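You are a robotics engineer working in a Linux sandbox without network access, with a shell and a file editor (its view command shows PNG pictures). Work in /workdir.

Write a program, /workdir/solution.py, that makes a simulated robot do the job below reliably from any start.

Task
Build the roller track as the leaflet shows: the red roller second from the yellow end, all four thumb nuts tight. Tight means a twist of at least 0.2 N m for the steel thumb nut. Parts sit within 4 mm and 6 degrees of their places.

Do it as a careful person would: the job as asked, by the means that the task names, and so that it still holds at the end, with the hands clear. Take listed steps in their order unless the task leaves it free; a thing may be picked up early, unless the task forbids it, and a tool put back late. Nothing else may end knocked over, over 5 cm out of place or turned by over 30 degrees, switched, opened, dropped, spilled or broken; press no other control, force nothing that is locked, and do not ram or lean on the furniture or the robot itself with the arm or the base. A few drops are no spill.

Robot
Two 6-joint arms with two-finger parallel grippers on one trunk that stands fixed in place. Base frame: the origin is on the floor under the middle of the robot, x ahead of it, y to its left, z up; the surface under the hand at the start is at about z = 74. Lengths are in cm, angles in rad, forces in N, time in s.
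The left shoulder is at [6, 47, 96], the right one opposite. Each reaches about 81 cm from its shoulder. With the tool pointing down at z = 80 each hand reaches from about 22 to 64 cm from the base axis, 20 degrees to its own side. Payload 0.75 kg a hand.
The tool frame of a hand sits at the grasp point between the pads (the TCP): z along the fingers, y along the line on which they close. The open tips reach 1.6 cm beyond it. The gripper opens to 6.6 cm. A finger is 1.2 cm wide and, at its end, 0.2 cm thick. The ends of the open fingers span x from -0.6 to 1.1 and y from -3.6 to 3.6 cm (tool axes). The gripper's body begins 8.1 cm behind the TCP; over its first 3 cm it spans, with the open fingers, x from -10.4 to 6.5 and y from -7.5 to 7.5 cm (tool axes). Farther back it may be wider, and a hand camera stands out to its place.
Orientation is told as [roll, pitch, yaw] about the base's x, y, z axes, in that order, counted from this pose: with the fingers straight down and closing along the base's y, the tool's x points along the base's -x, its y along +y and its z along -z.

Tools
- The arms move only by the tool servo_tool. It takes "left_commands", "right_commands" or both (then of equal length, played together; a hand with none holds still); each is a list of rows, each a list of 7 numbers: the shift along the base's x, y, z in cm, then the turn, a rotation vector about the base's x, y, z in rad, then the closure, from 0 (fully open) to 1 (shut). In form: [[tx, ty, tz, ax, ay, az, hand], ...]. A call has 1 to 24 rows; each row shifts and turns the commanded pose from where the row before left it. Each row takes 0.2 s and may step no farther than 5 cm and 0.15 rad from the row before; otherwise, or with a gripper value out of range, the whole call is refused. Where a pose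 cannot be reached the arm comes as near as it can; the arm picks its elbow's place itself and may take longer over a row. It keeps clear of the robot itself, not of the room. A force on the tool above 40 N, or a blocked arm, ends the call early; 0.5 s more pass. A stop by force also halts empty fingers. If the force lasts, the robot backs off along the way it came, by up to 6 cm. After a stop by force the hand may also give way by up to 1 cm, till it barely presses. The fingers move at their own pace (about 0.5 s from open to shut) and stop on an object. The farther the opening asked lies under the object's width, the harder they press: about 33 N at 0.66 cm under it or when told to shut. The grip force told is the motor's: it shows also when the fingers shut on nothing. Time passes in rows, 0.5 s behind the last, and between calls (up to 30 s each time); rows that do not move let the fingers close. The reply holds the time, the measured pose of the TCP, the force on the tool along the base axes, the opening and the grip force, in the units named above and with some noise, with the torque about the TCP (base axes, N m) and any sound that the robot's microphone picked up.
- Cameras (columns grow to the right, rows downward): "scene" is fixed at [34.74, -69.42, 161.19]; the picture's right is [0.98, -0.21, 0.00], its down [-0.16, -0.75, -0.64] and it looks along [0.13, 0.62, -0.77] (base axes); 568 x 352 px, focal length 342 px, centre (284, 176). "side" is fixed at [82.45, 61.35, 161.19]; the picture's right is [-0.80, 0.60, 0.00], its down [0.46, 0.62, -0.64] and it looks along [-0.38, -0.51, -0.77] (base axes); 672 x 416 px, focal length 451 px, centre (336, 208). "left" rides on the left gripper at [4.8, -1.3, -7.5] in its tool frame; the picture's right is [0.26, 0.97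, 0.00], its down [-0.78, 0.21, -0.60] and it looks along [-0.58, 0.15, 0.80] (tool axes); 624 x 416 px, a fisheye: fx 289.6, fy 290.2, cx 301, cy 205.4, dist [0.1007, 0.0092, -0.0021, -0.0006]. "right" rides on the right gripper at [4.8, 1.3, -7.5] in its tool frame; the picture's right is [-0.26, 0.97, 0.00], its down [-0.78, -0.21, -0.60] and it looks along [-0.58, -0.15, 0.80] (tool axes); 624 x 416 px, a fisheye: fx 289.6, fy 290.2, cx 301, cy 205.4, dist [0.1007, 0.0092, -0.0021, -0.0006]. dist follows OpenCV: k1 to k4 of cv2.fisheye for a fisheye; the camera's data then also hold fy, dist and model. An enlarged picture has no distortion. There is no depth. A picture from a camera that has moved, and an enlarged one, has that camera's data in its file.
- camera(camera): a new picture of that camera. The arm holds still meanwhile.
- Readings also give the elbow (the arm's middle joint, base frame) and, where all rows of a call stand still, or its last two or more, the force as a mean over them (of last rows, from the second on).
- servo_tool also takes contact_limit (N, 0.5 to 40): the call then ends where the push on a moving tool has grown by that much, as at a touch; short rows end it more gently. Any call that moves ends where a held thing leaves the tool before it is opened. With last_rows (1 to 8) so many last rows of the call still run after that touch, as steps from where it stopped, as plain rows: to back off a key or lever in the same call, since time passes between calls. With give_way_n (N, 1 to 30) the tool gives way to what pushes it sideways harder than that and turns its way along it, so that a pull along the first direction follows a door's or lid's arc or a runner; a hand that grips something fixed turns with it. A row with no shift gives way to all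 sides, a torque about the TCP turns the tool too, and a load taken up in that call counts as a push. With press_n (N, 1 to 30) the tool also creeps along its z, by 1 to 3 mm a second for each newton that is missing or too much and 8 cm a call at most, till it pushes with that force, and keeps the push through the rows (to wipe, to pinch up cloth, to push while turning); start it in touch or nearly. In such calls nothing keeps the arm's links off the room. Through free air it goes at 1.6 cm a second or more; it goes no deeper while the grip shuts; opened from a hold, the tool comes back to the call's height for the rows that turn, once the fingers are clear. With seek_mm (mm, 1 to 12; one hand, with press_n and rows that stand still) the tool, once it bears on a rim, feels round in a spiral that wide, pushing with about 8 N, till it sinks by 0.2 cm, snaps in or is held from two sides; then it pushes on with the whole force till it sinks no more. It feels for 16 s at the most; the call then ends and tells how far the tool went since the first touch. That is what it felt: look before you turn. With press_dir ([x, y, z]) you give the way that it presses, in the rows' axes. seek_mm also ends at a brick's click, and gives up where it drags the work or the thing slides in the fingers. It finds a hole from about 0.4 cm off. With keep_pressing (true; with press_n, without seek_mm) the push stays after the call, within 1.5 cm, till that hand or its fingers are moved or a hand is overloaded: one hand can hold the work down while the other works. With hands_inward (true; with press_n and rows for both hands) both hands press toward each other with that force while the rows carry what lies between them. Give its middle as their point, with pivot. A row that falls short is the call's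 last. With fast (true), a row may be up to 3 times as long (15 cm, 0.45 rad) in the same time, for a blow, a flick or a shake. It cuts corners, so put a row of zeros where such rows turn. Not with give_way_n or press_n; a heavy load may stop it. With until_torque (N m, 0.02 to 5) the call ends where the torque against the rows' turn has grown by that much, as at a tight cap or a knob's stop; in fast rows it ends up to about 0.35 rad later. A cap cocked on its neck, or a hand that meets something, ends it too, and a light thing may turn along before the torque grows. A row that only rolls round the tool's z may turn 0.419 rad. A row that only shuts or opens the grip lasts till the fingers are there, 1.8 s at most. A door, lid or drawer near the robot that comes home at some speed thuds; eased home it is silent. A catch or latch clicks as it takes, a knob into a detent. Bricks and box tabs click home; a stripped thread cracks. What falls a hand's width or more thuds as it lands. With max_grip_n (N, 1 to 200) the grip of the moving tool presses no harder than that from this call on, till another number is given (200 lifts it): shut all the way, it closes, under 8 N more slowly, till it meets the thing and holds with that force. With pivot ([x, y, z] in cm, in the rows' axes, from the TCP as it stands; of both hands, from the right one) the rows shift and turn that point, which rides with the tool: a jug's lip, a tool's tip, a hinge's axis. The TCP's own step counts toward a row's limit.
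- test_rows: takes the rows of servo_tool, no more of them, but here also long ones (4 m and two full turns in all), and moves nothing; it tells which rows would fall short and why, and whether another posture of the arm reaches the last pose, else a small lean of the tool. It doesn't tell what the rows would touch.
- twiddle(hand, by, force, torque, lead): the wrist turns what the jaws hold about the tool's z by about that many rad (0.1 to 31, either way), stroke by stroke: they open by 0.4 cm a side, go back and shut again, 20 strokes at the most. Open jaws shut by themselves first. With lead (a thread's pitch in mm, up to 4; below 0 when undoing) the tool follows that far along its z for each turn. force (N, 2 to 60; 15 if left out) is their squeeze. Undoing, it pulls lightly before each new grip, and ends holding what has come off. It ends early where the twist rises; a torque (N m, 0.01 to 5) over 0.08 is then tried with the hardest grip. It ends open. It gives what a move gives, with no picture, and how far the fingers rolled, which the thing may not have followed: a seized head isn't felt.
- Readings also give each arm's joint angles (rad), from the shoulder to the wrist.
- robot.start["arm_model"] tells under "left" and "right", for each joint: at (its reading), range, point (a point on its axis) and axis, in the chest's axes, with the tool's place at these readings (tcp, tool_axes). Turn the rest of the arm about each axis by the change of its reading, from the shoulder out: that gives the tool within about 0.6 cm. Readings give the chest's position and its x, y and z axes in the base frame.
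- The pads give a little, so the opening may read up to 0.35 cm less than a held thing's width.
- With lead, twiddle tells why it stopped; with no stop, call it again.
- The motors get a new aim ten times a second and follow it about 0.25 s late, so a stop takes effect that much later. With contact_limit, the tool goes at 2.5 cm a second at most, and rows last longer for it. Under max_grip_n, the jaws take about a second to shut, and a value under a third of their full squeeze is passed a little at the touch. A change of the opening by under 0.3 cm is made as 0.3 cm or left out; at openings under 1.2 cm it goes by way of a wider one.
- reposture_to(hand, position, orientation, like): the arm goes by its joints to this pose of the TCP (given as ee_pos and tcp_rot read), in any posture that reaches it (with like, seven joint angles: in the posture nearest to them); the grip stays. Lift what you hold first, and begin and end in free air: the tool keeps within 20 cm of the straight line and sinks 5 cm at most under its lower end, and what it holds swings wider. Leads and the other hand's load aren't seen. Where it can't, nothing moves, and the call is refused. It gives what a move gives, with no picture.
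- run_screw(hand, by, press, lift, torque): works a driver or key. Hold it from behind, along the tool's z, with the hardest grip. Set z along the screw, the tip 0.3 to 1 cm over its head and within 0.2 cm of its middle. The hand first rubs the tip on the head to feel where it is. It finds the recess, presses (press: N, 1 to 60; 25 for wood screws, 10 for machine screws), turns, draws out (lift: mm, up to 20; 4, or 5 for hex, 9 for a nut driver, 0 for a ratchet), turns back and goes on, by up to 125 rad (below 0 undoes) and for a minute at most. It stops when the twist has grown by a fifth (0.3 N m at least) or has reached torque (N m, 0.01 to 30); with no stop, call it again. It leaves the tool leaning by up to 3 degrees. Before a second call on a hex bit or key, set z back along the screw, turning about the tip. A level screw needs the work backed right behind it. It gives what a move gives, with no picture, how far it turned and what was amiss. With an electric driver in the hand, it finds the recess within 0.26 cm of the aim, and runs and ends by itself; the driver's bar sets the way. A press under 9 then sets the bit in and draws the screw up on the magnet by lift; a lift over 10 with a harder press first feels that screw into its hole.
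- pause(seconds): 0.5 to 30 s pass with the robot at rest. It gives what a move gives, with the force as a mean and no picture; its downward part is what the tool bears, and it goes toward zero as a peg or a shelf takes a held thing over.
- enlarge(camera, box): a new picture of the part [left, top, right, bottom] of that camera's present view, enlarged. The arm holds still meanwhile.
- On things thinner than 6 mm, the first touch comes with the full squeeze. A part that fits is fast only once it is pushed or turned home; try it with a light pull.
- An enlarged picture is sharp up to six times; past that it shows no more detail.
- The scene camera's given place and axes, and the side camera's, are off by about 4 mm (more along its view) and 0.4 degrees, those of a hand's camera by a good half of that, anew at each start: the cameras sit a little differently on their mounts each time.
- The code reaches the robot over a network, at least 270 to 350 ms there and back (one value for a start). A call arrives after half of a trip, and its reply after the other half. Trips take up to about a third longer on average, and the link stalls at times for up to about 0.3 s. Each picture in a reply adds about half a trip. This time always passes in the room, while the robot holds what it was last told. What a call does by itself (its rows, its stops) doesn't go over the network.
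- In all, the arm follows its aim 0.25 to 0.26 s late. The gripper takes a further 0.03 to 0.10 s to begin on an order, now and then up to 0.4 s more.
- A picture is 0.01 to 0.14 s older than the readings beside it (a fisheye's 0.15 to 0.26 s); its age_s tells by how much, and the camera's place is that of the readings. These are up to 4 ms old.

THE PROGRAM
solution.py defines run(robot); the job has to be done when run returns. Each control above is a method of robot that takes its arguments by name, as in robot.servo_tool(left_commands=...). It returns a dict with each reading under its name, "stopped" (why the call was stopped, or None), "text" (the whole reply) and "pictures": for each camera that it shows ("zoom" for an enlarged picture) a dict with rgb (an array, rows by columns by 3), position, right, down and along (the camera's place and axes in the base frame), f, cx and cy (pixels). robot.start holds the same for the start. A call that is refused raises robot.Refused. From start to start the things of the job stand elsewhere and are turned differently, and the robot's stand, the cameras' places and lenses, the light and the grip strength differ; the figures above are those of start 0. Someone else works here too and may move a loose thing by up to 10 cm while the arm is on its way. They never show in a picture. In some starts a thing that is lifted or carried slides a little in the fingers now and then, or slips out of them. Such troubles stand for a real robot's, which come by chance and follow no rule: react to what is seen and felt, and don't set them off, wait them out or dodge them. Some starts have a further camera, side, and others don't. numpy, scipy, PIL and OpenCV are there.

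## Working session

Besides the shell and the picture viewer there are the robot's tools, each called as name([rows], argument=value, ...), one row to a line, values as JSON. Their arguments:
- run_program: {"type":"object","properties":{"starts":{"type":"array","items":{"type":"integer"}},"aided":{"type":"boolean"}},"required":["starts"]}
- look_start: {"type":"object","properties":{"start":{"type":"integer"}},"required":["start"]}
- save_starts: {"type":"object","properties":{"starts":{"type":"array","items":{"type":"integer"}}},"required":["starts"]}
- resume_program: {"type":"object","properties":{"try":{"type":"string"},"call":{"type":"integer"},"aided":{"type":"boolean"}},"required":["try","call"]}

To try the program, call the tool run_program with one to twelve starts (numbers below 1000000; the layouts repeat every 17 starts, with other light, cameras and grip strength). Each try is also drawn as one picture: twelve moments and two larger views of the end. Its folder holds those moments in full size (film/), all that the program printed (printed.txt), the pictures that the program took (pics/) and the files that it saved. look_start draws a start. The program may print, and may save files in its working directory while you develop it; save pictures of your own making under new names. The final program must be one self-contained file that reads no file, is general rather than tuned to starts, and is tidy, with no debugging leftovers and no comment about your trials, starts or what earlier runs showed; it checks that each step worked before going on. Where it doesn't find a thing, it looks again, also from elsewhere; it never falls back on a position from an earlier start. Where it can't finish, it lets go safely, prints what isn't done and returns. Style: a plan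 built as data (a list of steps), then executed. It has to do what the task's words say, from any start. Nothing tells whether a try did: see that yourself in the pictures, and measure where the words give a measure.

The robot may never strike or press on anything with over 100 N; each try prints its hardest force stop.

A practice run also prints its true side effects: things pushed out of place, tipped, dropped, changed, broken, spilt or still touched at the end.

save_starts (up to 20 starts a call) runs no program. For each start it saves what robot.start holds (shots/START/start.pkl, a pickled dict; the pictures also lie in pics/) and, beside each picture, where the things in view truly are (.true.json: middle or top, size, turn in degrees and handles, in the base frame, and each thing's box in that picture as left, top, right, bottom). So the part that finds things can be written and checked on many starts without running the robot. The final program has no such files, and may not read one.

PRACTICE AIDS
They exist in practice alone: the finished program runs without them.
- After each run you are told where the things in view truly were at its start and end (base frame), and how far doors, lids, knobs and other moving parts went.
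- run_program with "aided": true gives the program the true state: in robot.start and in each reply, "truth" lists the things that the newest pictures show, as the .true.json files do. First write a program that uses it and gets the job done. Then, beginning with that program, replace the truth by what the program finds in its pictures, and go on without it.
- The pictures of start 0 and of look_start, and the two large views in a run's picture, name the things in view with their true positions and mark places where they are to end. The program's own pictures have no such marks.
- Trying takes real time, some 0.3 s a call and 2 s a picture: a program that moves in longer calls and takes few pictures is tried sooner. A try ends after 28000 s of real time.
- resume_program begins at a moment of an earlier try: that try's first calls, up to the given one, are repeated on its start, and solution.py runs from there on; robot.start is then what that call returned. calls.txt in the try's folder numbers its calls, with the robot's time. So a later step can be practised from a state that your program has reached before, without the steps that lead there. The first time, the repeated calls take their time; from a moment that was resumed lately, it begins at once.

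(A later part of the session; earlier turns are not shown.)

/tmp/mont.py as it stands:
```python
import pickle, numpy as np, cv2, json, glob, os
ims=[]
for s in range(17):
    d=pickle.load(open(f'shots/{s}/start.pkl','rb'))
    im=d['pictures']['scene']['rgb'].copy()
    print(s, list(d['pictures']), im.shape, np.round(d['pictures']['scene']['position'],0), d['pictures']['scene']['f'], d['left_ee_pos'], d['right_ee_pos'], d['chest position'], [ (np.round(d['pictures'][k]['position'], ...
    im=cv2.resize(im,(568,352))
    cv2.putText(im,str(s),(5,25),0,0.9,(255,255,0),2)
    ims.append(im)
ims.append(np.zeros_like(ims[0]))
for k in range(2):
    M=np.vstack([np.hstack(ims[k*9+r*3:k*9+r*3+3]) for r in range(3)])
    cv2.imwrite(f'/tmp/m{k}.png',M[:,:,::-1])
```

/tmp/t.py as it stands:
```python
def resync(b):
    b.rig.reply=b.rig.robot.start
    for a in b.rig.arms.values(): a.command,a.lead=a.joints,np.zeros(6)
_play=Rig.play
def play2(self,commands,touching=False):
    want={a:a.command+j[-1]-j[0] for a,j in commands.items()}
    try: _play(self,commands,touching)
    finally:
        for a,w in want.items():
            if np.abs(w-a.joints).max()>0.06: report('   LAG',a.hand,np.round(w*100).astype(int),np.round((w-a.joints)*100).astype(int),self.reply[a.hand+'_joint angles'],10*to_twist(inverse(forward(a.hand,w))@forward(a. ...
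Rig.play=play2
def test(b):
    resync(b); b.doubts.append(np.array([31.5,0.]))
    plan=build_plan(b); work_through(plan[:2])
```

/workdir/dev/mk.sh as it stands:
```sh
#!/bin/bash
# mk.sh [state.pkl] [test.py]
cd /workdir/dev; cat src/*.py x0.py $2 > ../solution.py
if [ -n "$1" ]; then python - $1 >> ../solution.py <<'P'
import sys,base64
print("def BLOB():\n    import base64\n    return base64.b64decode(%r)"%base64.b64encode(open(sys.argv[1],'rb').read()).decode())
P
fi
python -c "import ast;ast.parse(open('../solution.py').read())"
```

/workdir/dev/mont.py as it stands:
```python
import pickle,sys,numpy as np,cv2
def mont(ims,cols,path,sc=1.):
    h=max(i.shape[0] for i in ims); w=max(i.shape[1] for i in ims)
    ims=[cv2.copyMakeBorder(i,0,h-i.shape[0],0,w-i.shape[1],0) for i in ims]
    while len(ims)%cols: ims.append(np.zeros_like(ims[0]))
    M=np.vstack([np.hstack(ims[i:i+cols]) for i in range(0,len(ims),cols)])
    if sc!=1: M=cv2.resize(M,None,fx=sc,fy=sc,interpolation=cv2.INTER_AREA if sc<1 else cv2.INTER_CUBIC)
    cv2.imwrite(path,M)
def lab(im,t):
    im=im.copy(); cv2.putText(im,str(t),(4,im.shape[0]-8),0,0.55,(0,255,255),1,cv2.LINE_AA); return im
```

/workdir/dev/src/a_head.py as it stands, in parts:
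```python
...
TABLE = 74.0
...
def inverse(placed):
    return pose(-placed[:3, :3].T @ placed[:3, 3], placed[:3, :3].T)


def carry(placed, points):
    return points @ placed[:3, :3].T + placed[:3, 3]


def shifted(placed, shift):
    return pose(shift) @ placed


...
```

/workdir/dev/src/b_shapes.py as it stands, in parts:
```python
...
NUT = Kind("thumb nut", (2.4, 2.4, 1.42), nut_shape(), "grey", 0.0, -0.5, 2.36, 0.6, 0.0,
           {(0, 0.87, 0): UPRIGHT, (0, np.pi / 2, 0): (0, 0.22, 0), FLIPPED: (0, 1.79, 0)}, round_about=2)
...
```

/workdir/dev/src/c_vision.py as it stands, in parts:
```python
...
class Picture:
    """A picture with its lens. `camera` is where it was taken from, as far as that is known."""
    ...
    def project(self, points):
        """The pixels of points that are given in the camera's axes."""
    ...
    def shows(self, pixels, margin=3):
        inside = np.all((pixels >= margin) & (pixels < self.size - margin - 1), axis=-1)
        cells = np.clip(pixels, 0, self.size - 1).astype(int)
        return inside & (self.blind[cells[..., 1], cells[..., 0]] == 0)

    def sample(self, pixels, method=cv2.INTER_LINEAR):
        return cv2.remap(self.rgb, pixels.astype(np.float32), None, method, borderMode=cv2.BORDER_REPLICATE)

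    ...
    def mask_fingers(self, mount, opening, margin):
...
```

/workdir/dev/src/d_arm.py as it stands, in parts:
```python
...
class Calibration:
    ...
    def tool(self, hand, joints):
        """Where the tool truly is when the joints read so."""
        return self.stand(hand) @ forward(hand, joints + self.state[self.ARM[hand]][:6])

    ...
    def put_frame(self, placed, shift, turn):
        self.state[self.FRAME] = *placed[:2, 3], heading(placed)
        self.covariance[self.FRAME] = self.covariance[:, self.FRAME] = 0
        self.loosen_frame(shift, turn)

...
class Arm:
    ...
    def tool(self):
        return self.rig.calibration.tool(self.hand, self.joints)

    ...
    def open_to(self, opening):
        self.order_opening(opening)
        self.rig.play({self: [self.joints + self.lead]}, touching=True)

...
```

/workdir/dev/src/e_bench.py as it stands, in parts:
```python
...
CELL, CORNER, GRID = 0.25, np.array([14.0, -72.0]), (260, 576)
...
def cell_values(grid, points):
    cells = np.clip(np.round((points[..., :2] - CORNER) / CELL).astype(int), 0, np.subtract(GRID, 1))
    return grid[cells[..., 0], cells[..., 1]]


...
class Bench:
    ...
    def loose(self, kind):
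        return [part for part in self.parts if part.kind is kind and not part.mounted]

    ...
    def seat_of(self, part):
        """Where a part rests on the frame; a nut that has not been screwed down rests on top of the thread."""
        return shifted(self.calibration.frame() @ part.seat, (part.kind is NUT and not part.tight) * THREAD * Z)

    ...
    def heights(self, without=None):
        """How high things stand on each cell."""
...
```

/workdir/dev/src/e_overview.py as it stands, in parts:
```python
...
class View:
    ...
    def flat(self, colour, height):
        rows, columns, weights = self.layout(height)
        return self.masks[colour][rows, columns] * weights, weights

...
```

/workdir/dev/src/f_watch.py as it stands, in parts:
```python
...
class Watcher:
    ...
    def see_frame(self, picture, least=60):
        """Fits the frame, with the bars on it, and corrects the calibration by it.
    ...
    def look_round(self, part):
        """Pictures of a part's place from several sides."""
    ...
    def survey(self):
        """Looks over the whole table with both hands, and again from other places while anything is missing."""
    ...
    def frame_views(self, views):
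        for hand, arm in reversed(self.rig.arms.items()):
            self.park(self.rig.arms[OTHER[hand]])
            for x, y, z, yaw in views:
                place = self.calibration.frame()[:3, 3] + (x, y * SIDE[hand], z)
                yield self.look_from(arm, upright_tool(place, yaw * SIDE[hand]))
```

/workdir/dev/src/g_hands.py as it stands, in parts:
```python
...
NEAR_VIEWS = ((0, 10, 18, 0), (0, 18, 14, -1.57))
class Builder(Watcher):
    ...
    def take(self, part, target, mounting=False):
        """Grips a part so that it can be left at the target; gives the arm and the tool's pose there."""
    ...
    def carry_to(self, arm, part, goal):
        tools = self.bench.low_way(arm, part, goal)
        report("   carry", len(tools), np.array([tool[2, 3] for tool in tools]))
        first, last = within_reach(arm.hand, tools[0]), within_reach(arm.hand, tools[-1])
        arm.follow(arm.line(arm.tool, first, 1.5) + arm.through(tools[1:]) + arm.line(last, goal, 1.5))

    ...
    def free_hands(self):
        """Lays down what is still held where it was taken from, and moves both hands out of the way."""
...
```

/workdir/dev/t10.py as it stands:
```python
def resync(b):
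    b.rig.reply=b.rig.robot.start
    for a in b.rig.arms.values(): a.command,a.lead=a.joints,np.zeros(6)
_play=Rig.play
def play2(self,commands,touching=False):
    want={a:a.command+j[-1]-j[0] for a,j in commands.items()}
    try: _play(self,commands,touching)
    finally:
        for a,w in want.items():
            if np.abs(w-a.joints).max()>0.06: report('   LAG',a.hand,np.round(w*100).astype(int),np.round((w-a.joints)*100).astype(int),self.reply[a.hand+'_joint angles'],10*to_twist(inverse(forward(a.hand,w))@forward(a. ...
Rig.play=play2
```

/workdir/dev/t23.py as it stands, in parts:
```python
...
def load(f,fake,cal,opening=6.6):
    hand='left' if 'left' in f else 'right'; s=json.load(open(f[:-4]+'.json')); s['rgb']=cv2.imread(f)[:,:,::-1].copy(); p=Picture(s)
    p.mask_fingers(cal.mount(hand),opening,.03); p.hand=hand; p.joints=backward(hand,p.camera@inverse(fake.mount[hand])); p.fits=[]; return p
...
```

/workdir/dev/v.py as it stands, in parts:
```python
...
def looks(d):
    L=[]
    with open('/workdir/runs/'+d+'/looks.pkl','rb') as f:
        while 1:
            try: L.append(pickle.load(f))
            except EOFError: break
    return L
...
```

View /tmp/v.png

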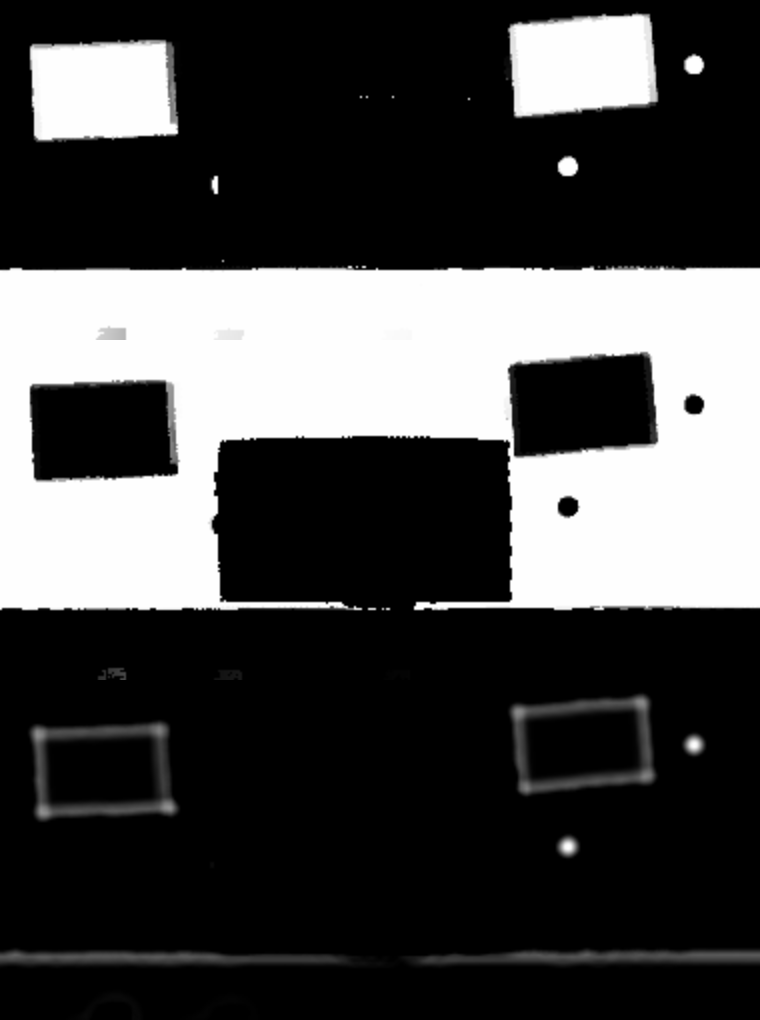

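```bash
cd /workdir/dev && cat e5.py; cat t8.py; cat t10.py > /tmp/t.py; cat > t11.py <<'P'
def setup2002(b):
    resync(b); b.calibration.put_frame(flat(38.8,1.8,-np.pi/2),0.4,0.01); b.bench.lane[:]=0
    for p in b.bench.parts:
        if p.kind is not NUT: p.mounted=True
        elif np.linalg.norm(b.bench.seat_of(p)[:2,3]-(30.1,11.8))<2: p.mounted=p.tight=True
    nuts=b.bench.loose(NUT)
    for p,xy in zip(nuts,((38.5,20.1),(40.6,-23.2),(53.3,-39.0))): p.placed=flat(*xy,0,TABLE+.71)
    for pic in b.frame_views(NEAR_VIEWS): b.see_frame(pic)
    return nuts
def drop(b,part,x,y):
    z=cell_values(cv2.dilate(b.bench.heights(part),np.ones((9,9))),np.array([x,y]))+.71
    arm,leave=b.take(part,flat(x,y,0,z+1))
    b.carry_to(arm,part,shifted(leave,0.8*Z)); arm.open_to(3.5); part.placed=arm.tool@part.held; part.held=None
    b.doubts.append(part.placed[:2,3]); b.free_hands()
P
cat t11.py >> /tmp/t.py; cat >> /tmp/t.py <<'P'
def test(b):
    nuts=setup2002(b)
    drop(b,nuts[1],37.0,-7.5); drop(b,nuts[2],52,-26)
    b.follow_leads=lambda *a:None
    for p in nuts: b.look_round(p)
    try: b.survey()
    except Trouble as t: print(t)
P
./mk.sh old/s2002.pkl /tmp/t.py
```

```text
import glob
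def any_sub(old,new):
    hits=[f for f in sorted(glob.glob('/workdir/dev/src/*.py')) if old in open(f).read()]
    assert len(hits)==1,(old,hits)
    t=open(hits[0]).read(); assert t.count(old)==1,(old,t.count(old))
    open(hits[0],'w').write(t.replace(old,new))
# test harness: lets go of parts early in a carry, to exercise the recovery code
_carry=Builder.carry_to
INJ={'n':0}
def carry2(self,arm,part,goal):
    import inspect
    rng=INJ.setdefault('rng',np.random.default_rng(int(abs(self.calibration.state[36]*1e5))))
    st=[f.function for f in inspect.stack()[1:3]]
    p={END_STOP:.5,ENTRY_BLOCK:.25,RAIL:.15,NUT:.1}.get(part.kind,.17)
    if st[0]=='bring_over' and INJ['n']<6 and arm.tool[2,3]<79 and rng.random()<p:
        tools=self.bench.low_way(arm,part,goal)
        first,last=within_reach(arm.hand,tools[0]),within_reach(arm.hand,tools[-1])
        path=arm.line(arm.tool,first,1.5)+arm.through(tools[1:])+arm.line(last,goal,1.5)
        k=int(rng.integers(4,12))
        if k+2<len(path):
            INJ['n']+=1; cmds=arm.commands(path[:k+2]); rows=arm.rows(cmds)
            rows=[r[:6]+[1-(arm.opening+1.2)/6.6 if i>=len(rows)-2 else r[6]] for i,r in enumerate(rows)]
            self.rig.call('servo_tool',**{arm.hand+'_commands':rows}); arm.command,arm.lead=arm.joints,np.zeros(6)
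            arm.closure=rows[-1][6]; report('INJECT',part.kind.name,k,(arm.tool@part.held)[:3,3])
            raise Trouble('let go for the test')
    _carry(self,arm,part,goal)
Builder.carry_to=carry2
TRIES_PER_STEP=7
```

resume_program(try="032_start2002", call=637, aided=true)

```text
start 2002: the program ran to its end; ended at 1321 s after 119 calls; force stops 0; side effects: none; picture: runs/037_start2002/film.png
truly, at the start (base frame, cm): track frame middle [58.7, 5.3, 78.0], turned -97.0 degrees; plain roller middle [50.3, 40.9, 76.1], turned -87.0 degrees; plain roller middle [50.6, 34.9, 76.1], turned -87.0 degrees; plain roller middle [53.3, -19.0, 76.1], turned -85.0 degrees; plain roller middle [53.8, -25.0, 76.1], turned -85.0 degrees; brake roller middle [50.9, 28.9, 76.1], turned -87.0 degrees; plain roller middle [54.3, -31.0, 76.1], turned -85.0 degrees; guide rail middle [31.2, 8.3, 75.1], turned -92.0 degrees; guide rail middle [38.7, 7.4, 75.1], turned -96.0 degrees; end stop middle [34.4, 34.5, 76.3], turned 46.0 degrees; entry block middle [68.2, 40.6, 75.3], turned -55.0 degrees; steel thumb nut middle [37.5, -13.7, 74.7], turned 36.0 degrees; steel thumb nut middle [33.1, -22.1, 74.7], turned 52.0 degrees; steel thumb nut middle [40.6, -23.2, 74.7], turned -158.0 degrees; steel thumb nut middle [53.3, -39.0, 74.7], turned 150.0 degrees; roller rest middle [53.8, -25.0, 74.5], turned -85.0 degrees
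truly, at the end (base frame, cm): track frame middle [38.8, 1.8, 78.0], turned -90.0 degrees; plain roller middle [38.7, 14.3, 78.2], turned -90.0 degrees; plain roller middle [38.9, 9.3, 78.2], turned -90.0 degrees; plain roller middle [38.7, 4.4, 78.2], turned -90.0 degrees; plain roller middle [38.7, -0.6, 78.2], turned -90.0 degrees; brake roller middle [38.7, -5.6, 78.2], turned -90.0 degrees; plain roller middle [38.8, -10.7, 78.2], turned -90.0 degrees; guide rail middle [47.5, 1.9, 79.9], turned -90.0 degrees; guide rail middle [30.0, 1.9, 79.9], turned -90.0 degrees; end stop middle [38.8, -13.9, 79.3], turned -90.0 degrees; entry block middle [38.8, 17.6, 78.3], turned -90.0 degrees; steel thumb nut middle [38.5, 20.1, 74.7], turned -24.0 degrees; steel thumb nut middle [30.1, 11.8, 81.7], turned 40.0 degrees; steel thumb nut middle [37.1, -8.3, 79.0], turned -149.0 degrees; steel thumb nut middle [51.8, -25.8, 75.7], turned 179.0 degrees; roller rest middle [50.6, 35.0, 74.5], turned -87.0 degrees
not found: thumb nut
end real 330 cpu 19 calls 119
```

```bash
cd /workdir/dev; cat v.py; grep -n "TAKE\|candidate\|part thumb" ../runs/037_start2002/report.txt | cut -c1-150 | head -24; python - <<'P'
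import pickle
f=open('/workdir/runs/037_start2002/looks.pkl','rb'); L=[]
while True:
    try: L.append(pickle.load(f))
    except EOFError: break
print([(m['call'],m['hand'][0]) for m in L])
P
```

```text
# usage: v.py run_dir call[,call..] [cols] [scale] [crop]
import sys,pickle,cv2,numpy as np
from mont import *
def looks(d):
    L=[]
    with open('/workdir/runs/'+d+'/looks.pkl','rb') as f:
        while 1:
            try: L.append(pickle.load(f))
            except EOFError: break
    return L
if __name__=='__main__':
    ims=[]; sc=float(sys.argv[3]) if len(sys.argv)>3 else 1; crop=eval(sys.argv[4]) if len(sys.argv)>4 else None
    for spec in sys.argv[1].split('+'):
      d,cs=spec.split(':'); L={m['call']:m for m in looks(d)}
      for c in cs.split(','):
        raw=c.endswith('r'); m=L[int(c.rstrip('r'))]; im=cv2.imdecode(m['shot']['rgb'],1)[:,:,::-1]; im=cv2.resize(im,None,fx=sc,fy=sc,interpolation=cv2.INTER_CUBIC)
        for (px,T),col in zip([] if raw else m['fits'],[(255,0,255),(0,255,0),(255,255,0),(0,0,255)]*20):
            for u in px: cv2.circle(im,tuple(np.round(((u+.5)*sc-.5)*16).astype(int)),9,col,-1,cv2.LINE_AA,4)
        if crop: im=im[int(crop[1]*sc):int(crop[3]*sc),int(crop[0]*sc):int(crop[2]*sc)].copy()
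        cv2.putText(im,d[-3:]+':'+c,(4,14),0,.5,(0,255,255),1); ims.append(im)
    n=int(sys.argv[2]) if len(sys.argv)>2 else 2
    h=max(i.shape[0] for i in ims); w=max(i.shape[1] for i in ims)
    ims=[np.pad(i,((0,h-i.shape[0]),(0,w-i.shape[1]),(0,0))) for i in ims]
    while len(ims)%n: ims.append(ims[0]*0)
    cv2.imwrite('/tmp/v.png',np.vstack([np.hstack(ims[i:i+n]) for i in range(0,len(ims),n)]))
5:   9 1118.3 TAKE thumb nut right 0.00 [ 40.6 -23.2  74.7] to [37.  -7.5 80.9] 
6:  12 1126.2   part thumb nut q 0.87 n 97 [-0.6  0.8  0.6  0.  -0.9  0. ]
11:  24 1145.8 TAKE thumb nut right 0.00 [ 53.3 -39.   74.7] to [ 52.  -26.   76.4] 
12:  26 1149.2   part thumb nut q 0.87 n 97 [-0.2  1.5  0.5  0.3 -0.6 -0. ]
26:  94 1282.7   candidate thumb nut 0.56 [44.8 42.8]
27:  94 1282.7   part thumb nut q 0.36 n 96 [ 1.4 -2.6  0.   0.  -0.   0. ]
28:  94 1282.7   candidate thumb nut 0.56 [45.5 26.5]
29:  94 1282.7   part thumb nut q 0.30 n 100 [ 0.7  1.3  0.   0.1 -0.1 -0. ]
30:  94 1282.7   candidate thumb nut 0.55 [54.5 43. ]
31:  94 1282.7   part thumb nut q 0.31 n 96 [ 1.3 -1.  -0.  -0.1  0.1 -0. ]
32:  94 1282.7   candidate thumb nut 0.54 [ 73.8 -17.2]
33:  94 1282.7   part thumb nut q 0.43 n 113 [ 1.7  1.5  0.1  0.   0.2 -0. ]
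34:  94 1282.7   candidate thumb nut 0.53 [ 57.2 -17. ]
35:  94 1282.7   part thumb nut q 0.28 n 104 [ 0.9  2.1  0.  -0.2 -0.  -0. ]
36:  94 1282.7   candidate thumb nut 0.51 [ 58.5 -32. ]
37:  94 1282.7   part thumb nut q 0.29 n 106 [ 1.2  3.6 -0.1 -0.1 -0.  -0. ]
38:  94 1282.7   candidate thumb nut 0.51 [73.8 22.8]
39:  94 1282.7   part thumb nut q 0.37 n 113 [ 0.5 -3.3 -0.   0.1  0.1  0. ]
40:  94 1282.7   candidate thumb nut 0.50 [ 49.2 -32.8]
41:  94 1282.7   part thumb nut q 0.45 n 98 [ 2.4 -3.7 -0.1 -0.1 -0.1  0. ]
42:  94 1282.7   candidate thumb nut 0.50 [ 47.8 -18. ]
43:  94 1282.7   part thumb nut q 0.38 n 96 [ 0.9  4.3 -0.  -0.3  0.   0. ]
44:  94 1282.7   candidate thumb nut 0.48 [55. 28.]
45:  94 1282.7   part thumb nut q 0.21 n 100 [ 2.9  0.6  0.  -0.   0.  -0. ]
[(2, 'r'), (4, 'r'), (7, 'l'), (9, 'l'), (12, 'r'), (19, 'r'), (26, 'r'), (33, 'r'), (41, 'l'), (43, 'l'), (45, 'l'), (47, 'l'), (50, 'r'), (52, 'r'), (54, 'r'), (56, 'r'), (59, 'r'), (61, 'r'), (63, 'r'), (65, 'r'), (71, 'l'), (73, 'l'), (75, 'l'), (77, 'l'), (79, 'l'), (81, 'l'), (84, 'r'), (86, 'r'), (88, 'r'), (90, 'r'), (92, 'r'), (94, 'r'), (96, 'l'), (98, 'l'), (100, 'l'), (102, 'l'), (104, 'l'), (106, 'l'), (109, 'r'), (111, 'r'), (113, 'r'), (115, 'r'), (117, 'r'), (119, 'r')]
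```

```bash
cd /workdir/dev && python v.py 037_start2002:41r,43r,45r,47r,50r,52r,54r,56r,59r,61r,63r,65r,84r,86r,88r,92r 4 0.62
```

```text
(no output)
```

View /tmp/v.png

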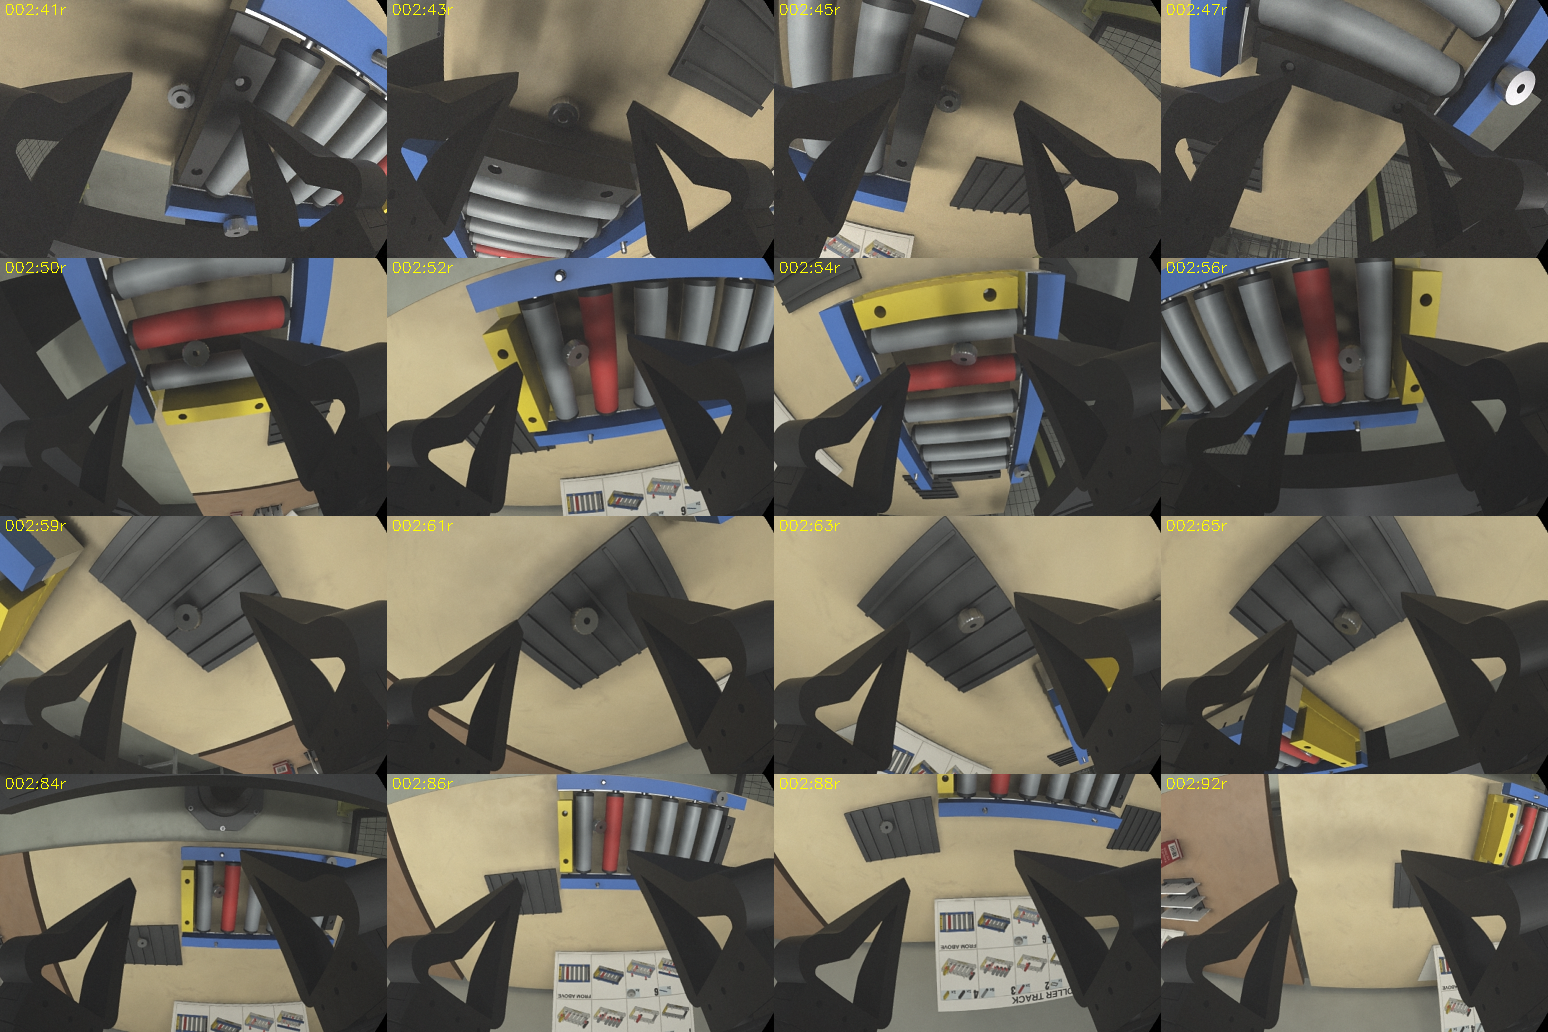

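```bash
cd /workdir/dev && cat > z9.py <<'P'
from fk import *
import ld,zlib
from v import looks
def pics(run,calls=None):
    out=[]
    for m in looks(run):
        if calls is None or m['call'] in calls:
            s=dict(m['shot']); s['rgb']=cv2.imdecode(s['rgb'],1); p=Picture(s); p.mask_fingers(m['mount'],m['opening'],0.03); p.hand,p.joints,p.fits=m['hand'],m['joints'],[]; p.cam=m['camera']; p.m=m; out.append(p)
    return out
def roundness(p,height,r0,r1,soft,res=0.125):
    G=np.stack(np.meshgrid(np.arange(520)*res,np.arange(1152)*res,indexing='ij'),-1)+CORNER
    pts=carry(inverse(p.cam),np.dstack([G,np.full(G.shape[:2],height)])); px=p.project(pts)
    w=np.float32(p.shows(px)*((p.cam[2,3]-height)/np.linalg.norm(pts,axis=-1))**POW)
    im=cv2.GaussianBlur(np.log(p.sample(px)+12),(0,0),0.7)
    g=cv2.Sobel(im,-1,0,1,scale=.25)+1j*cv2.Sobel(im,-1,1,0,scale=.25)
    t=(g*g).mean(2); t=t/(np.abs(t)+soft**2)*(w>0)
    o=np.arange(-14,15)*res; k=o[:,None]+1j*o; m=(abs(k)>r0)&(abs(k)<r1); k=m*(k/np.maximum(abs(k),1e-6))**2/m.sum()
    s=cv2.filter2D(np.float32(t.real),-1,np.float32(k.real))+cv2.filter2D(np.float32(t.imag),-1,np.float32(k.imag))
    return s*w,w
if __name__=='__main__':
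  T=[((38.5,20.1),75.1),((37.1,-8.3),79.7),((51.8,-25.8),76.2)]
  ims=[]
  for name,P in (('survey',pics('037_start2002',range(70,95))),('two',pics('037_start2002',range(70,125))),('close',pics('037_start2002',range(40,66)))):
   for POW in (4,10):
    for r0,r1,soft in ((0.2,1.4,.04),(0.9,1.4,.04),(0.2,1.4,.08),(0.9,1.4,.08),(0.9,1.4,.02)):
      out=[]
      for (x,y),h in T:
        s,w=np.sum([roundness(p,h,r0,r1,soft) for p in P],0); s=s/(w+1e-3)
        i,j=int((x-14)*8),int((y+72)*8); mine=s[i-4:i+5,j-4:j+5].max()
        win=s[max(i-96,0):i+97,j-96:j+97]; pk=(win==cv2.dilate(win,np.ones((15,15))))
        out.append('%.2f rank %d next %.2f'%(mine,np.sum(win[pk]>mine),np.max(win[pk&(win!=mine)])))
        if POW==4 and (r0,soft)==(0.9,.04): ims.append(cv2.resize((np.clip(win*2,0,1)*255).astype(np.uint8),(386,386)))
      print(name,POW,r0,r1,soft,out)
  cv2.imwrite('/tmp/v.png',np.vstack([np.hstack(ims[i:i+3]) for i in (0,3,6)]))
P
time python z9.py
```

```text
survey 4 0.2 1.4 0.04 ['0.40 rank 0 next 0.26', '0.36 rank 1 next 0.38', '0.48 rank 0 next 0.20']
survey 4 0.9 1.4 0.04 ['0.44 rank 0 next 0.33', '0.37 rank 5 next 0.42', '0.57 rank 0 next 0.25']
survey 4 0.2 1.4 0.08 ['0.34 rank 0 next 0.22', '0.28 rank 4 next 0.31', '0.37 rank 0 next 0.18']
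survey 4 0.9 1.4 0.08 ['0.37 rank 0 next 0.25', '0.28 rank 10 next 0.39', '0.45 rank 0 next 0.21']
survey 4 0.9 1.4 0.02 ['0.48 rank 0 next 0.39', '0.42 rank 3 next 0.43', '0.64 rank 0 next 0.31']
survey 10 0.2 1.4 0.04 ['0.43 rank 0 next 0.30', '0.34 rank 6 next 0.38', '0.47 rank 0 next 0.24']
survey 10 0.9 1.4 0.04 ['0.45 rank 0 next 0.37', '0.37 rank 9 next 0.43', '0.57 rank 0 next 0.30']
survey 10 0.2 1.4 0.08 ['0.36 rank 0 next 0.25', '0.25 rank 9 next 0.32', '0.36 rank 0 next 0.19']
survey 10 0.9 1.4 0.08 ['0.37 rank 0 next 0.33', '0.27 rank 11 next 0.39', '0.44 rank 0 next 0.24']
survey 10 0.9 1.4 0.02 ['0.50 rank 0 next 0.39', '0.41 rank 7 next 0.47', '0.63 rank 0 next 0.34']
two 4 0.2 1.4 0.04 ['0.44 rank 0 next 0.25', '0.35 rank 1 next 0.37', '0.48 rank 0 next 0.22']
two 4 0.9 1.4 0.04 ['0.46 rank 0 next 0.29', '0.36 rank 5 next 0.39', '0.58 rank 0 next 0.30']
two 4 0.2 1.4 0.08 ['0.39 rank 0 next 0.20', '0.27 rank 4 next 0.28', '0.38 rank 0 next 0.18']
two 4 0.9 1.4 0.08 ['0.40 rank 0 next 0.23', '0.27 rank 10 next 0.34', '0.45 rank 0 next 0.22']
two 4 0.9 1.4 0.02 ['0.49 rank 0 next 0.32', '0.41 rank 2 next 0.42', '0.64 rank 0 next 0.38']
two 10 0.2 1.4 0.04 ['0.49 rank 0 next 0.29', '0.34 rank 6 next 0.36', '0.48 rank 0 next 0.23']
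two 10 0.9 1.4 0.04 ['0.48 rank 0 next 0.34', '0.36 rank 8 next 0.42', '0.58 rank 0 next 0.32']
two 10 0.2 1.4 0.08 ['0.43 rank 0 next 0.24', '0.25 rank 8 next 0.31', '0.38 rank 0 next 0.19']
two 10 0.9 1.4 0.08 ['0.42 rank 0 next 0.30', '0.27 rank 12 next 0.38', '0.46 rank 0 next 0.25']
two 10 0.9 1.4 0.02 ['0.52 rank 0 next 0.37', '0.41 rank 5 next 0.45', '0.64 rank 0 next 0.41']
close 4 0.2 1.4 0.04 ['0.27 rank 0 next 0.24', '0.38 rank 1 next 0.44', '0.40 rank 0 next 0.24']
close 4 0.9 1.4 0.04 ['0.30 rank 2 next 0.33', '0.44 rank 1 next 0.49', '0.50 rank 0 next 0.30']
close 4 0.2 1.4 0.08 ['0.22 rank 0 next 0.20', '0.30 rank 2 next 0.33', '0.33 rank 0 next 0.15']
close 4 0.9 1.4 0.08 ['0.24 rank 2 next 0.27', '0.34 rank 2 next 0.39', '0.41 rank 0 next 0.20']
close 4 0.9 1.4 0.02 ['0.33 rank 3 next 0.37', '0.49 rank 1 next 0.53', '0.55 rank 0 next 0.36']
close 10 0.2 1.4 0.04 ['0.28 rank 5 next 0.35', '0.38 rank 1 next 0.45', '0.40 rank 0 next 0.27']
close 10 0.9 1.4 0.04 ['0.32 rank 7 next 0.46', '0.44 rank 1 next 0.53', '0.50 rank 0 next 0.42']
close 10 0.2 1.4 0.08 ['0.23 rank 4 next 0.29', '0.30 rank 2 next 0.33', '0.33 rank 0 next 0.19']
close 10 0.9 1.4 0.08 ['0.26 rank 4 next 0.39', '0.34 rank 2 next 0.39', '0.41 rank 0 next 0.28']
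close 10 0.9 1.4 0.02 ['0.35 rank 8 next 0.50', '0.49 rank 1 next 0.59', '0.55 rank 0 next 0.52']
real	4m26.561s
user	4m13.769s
sys	0m10.157s
```

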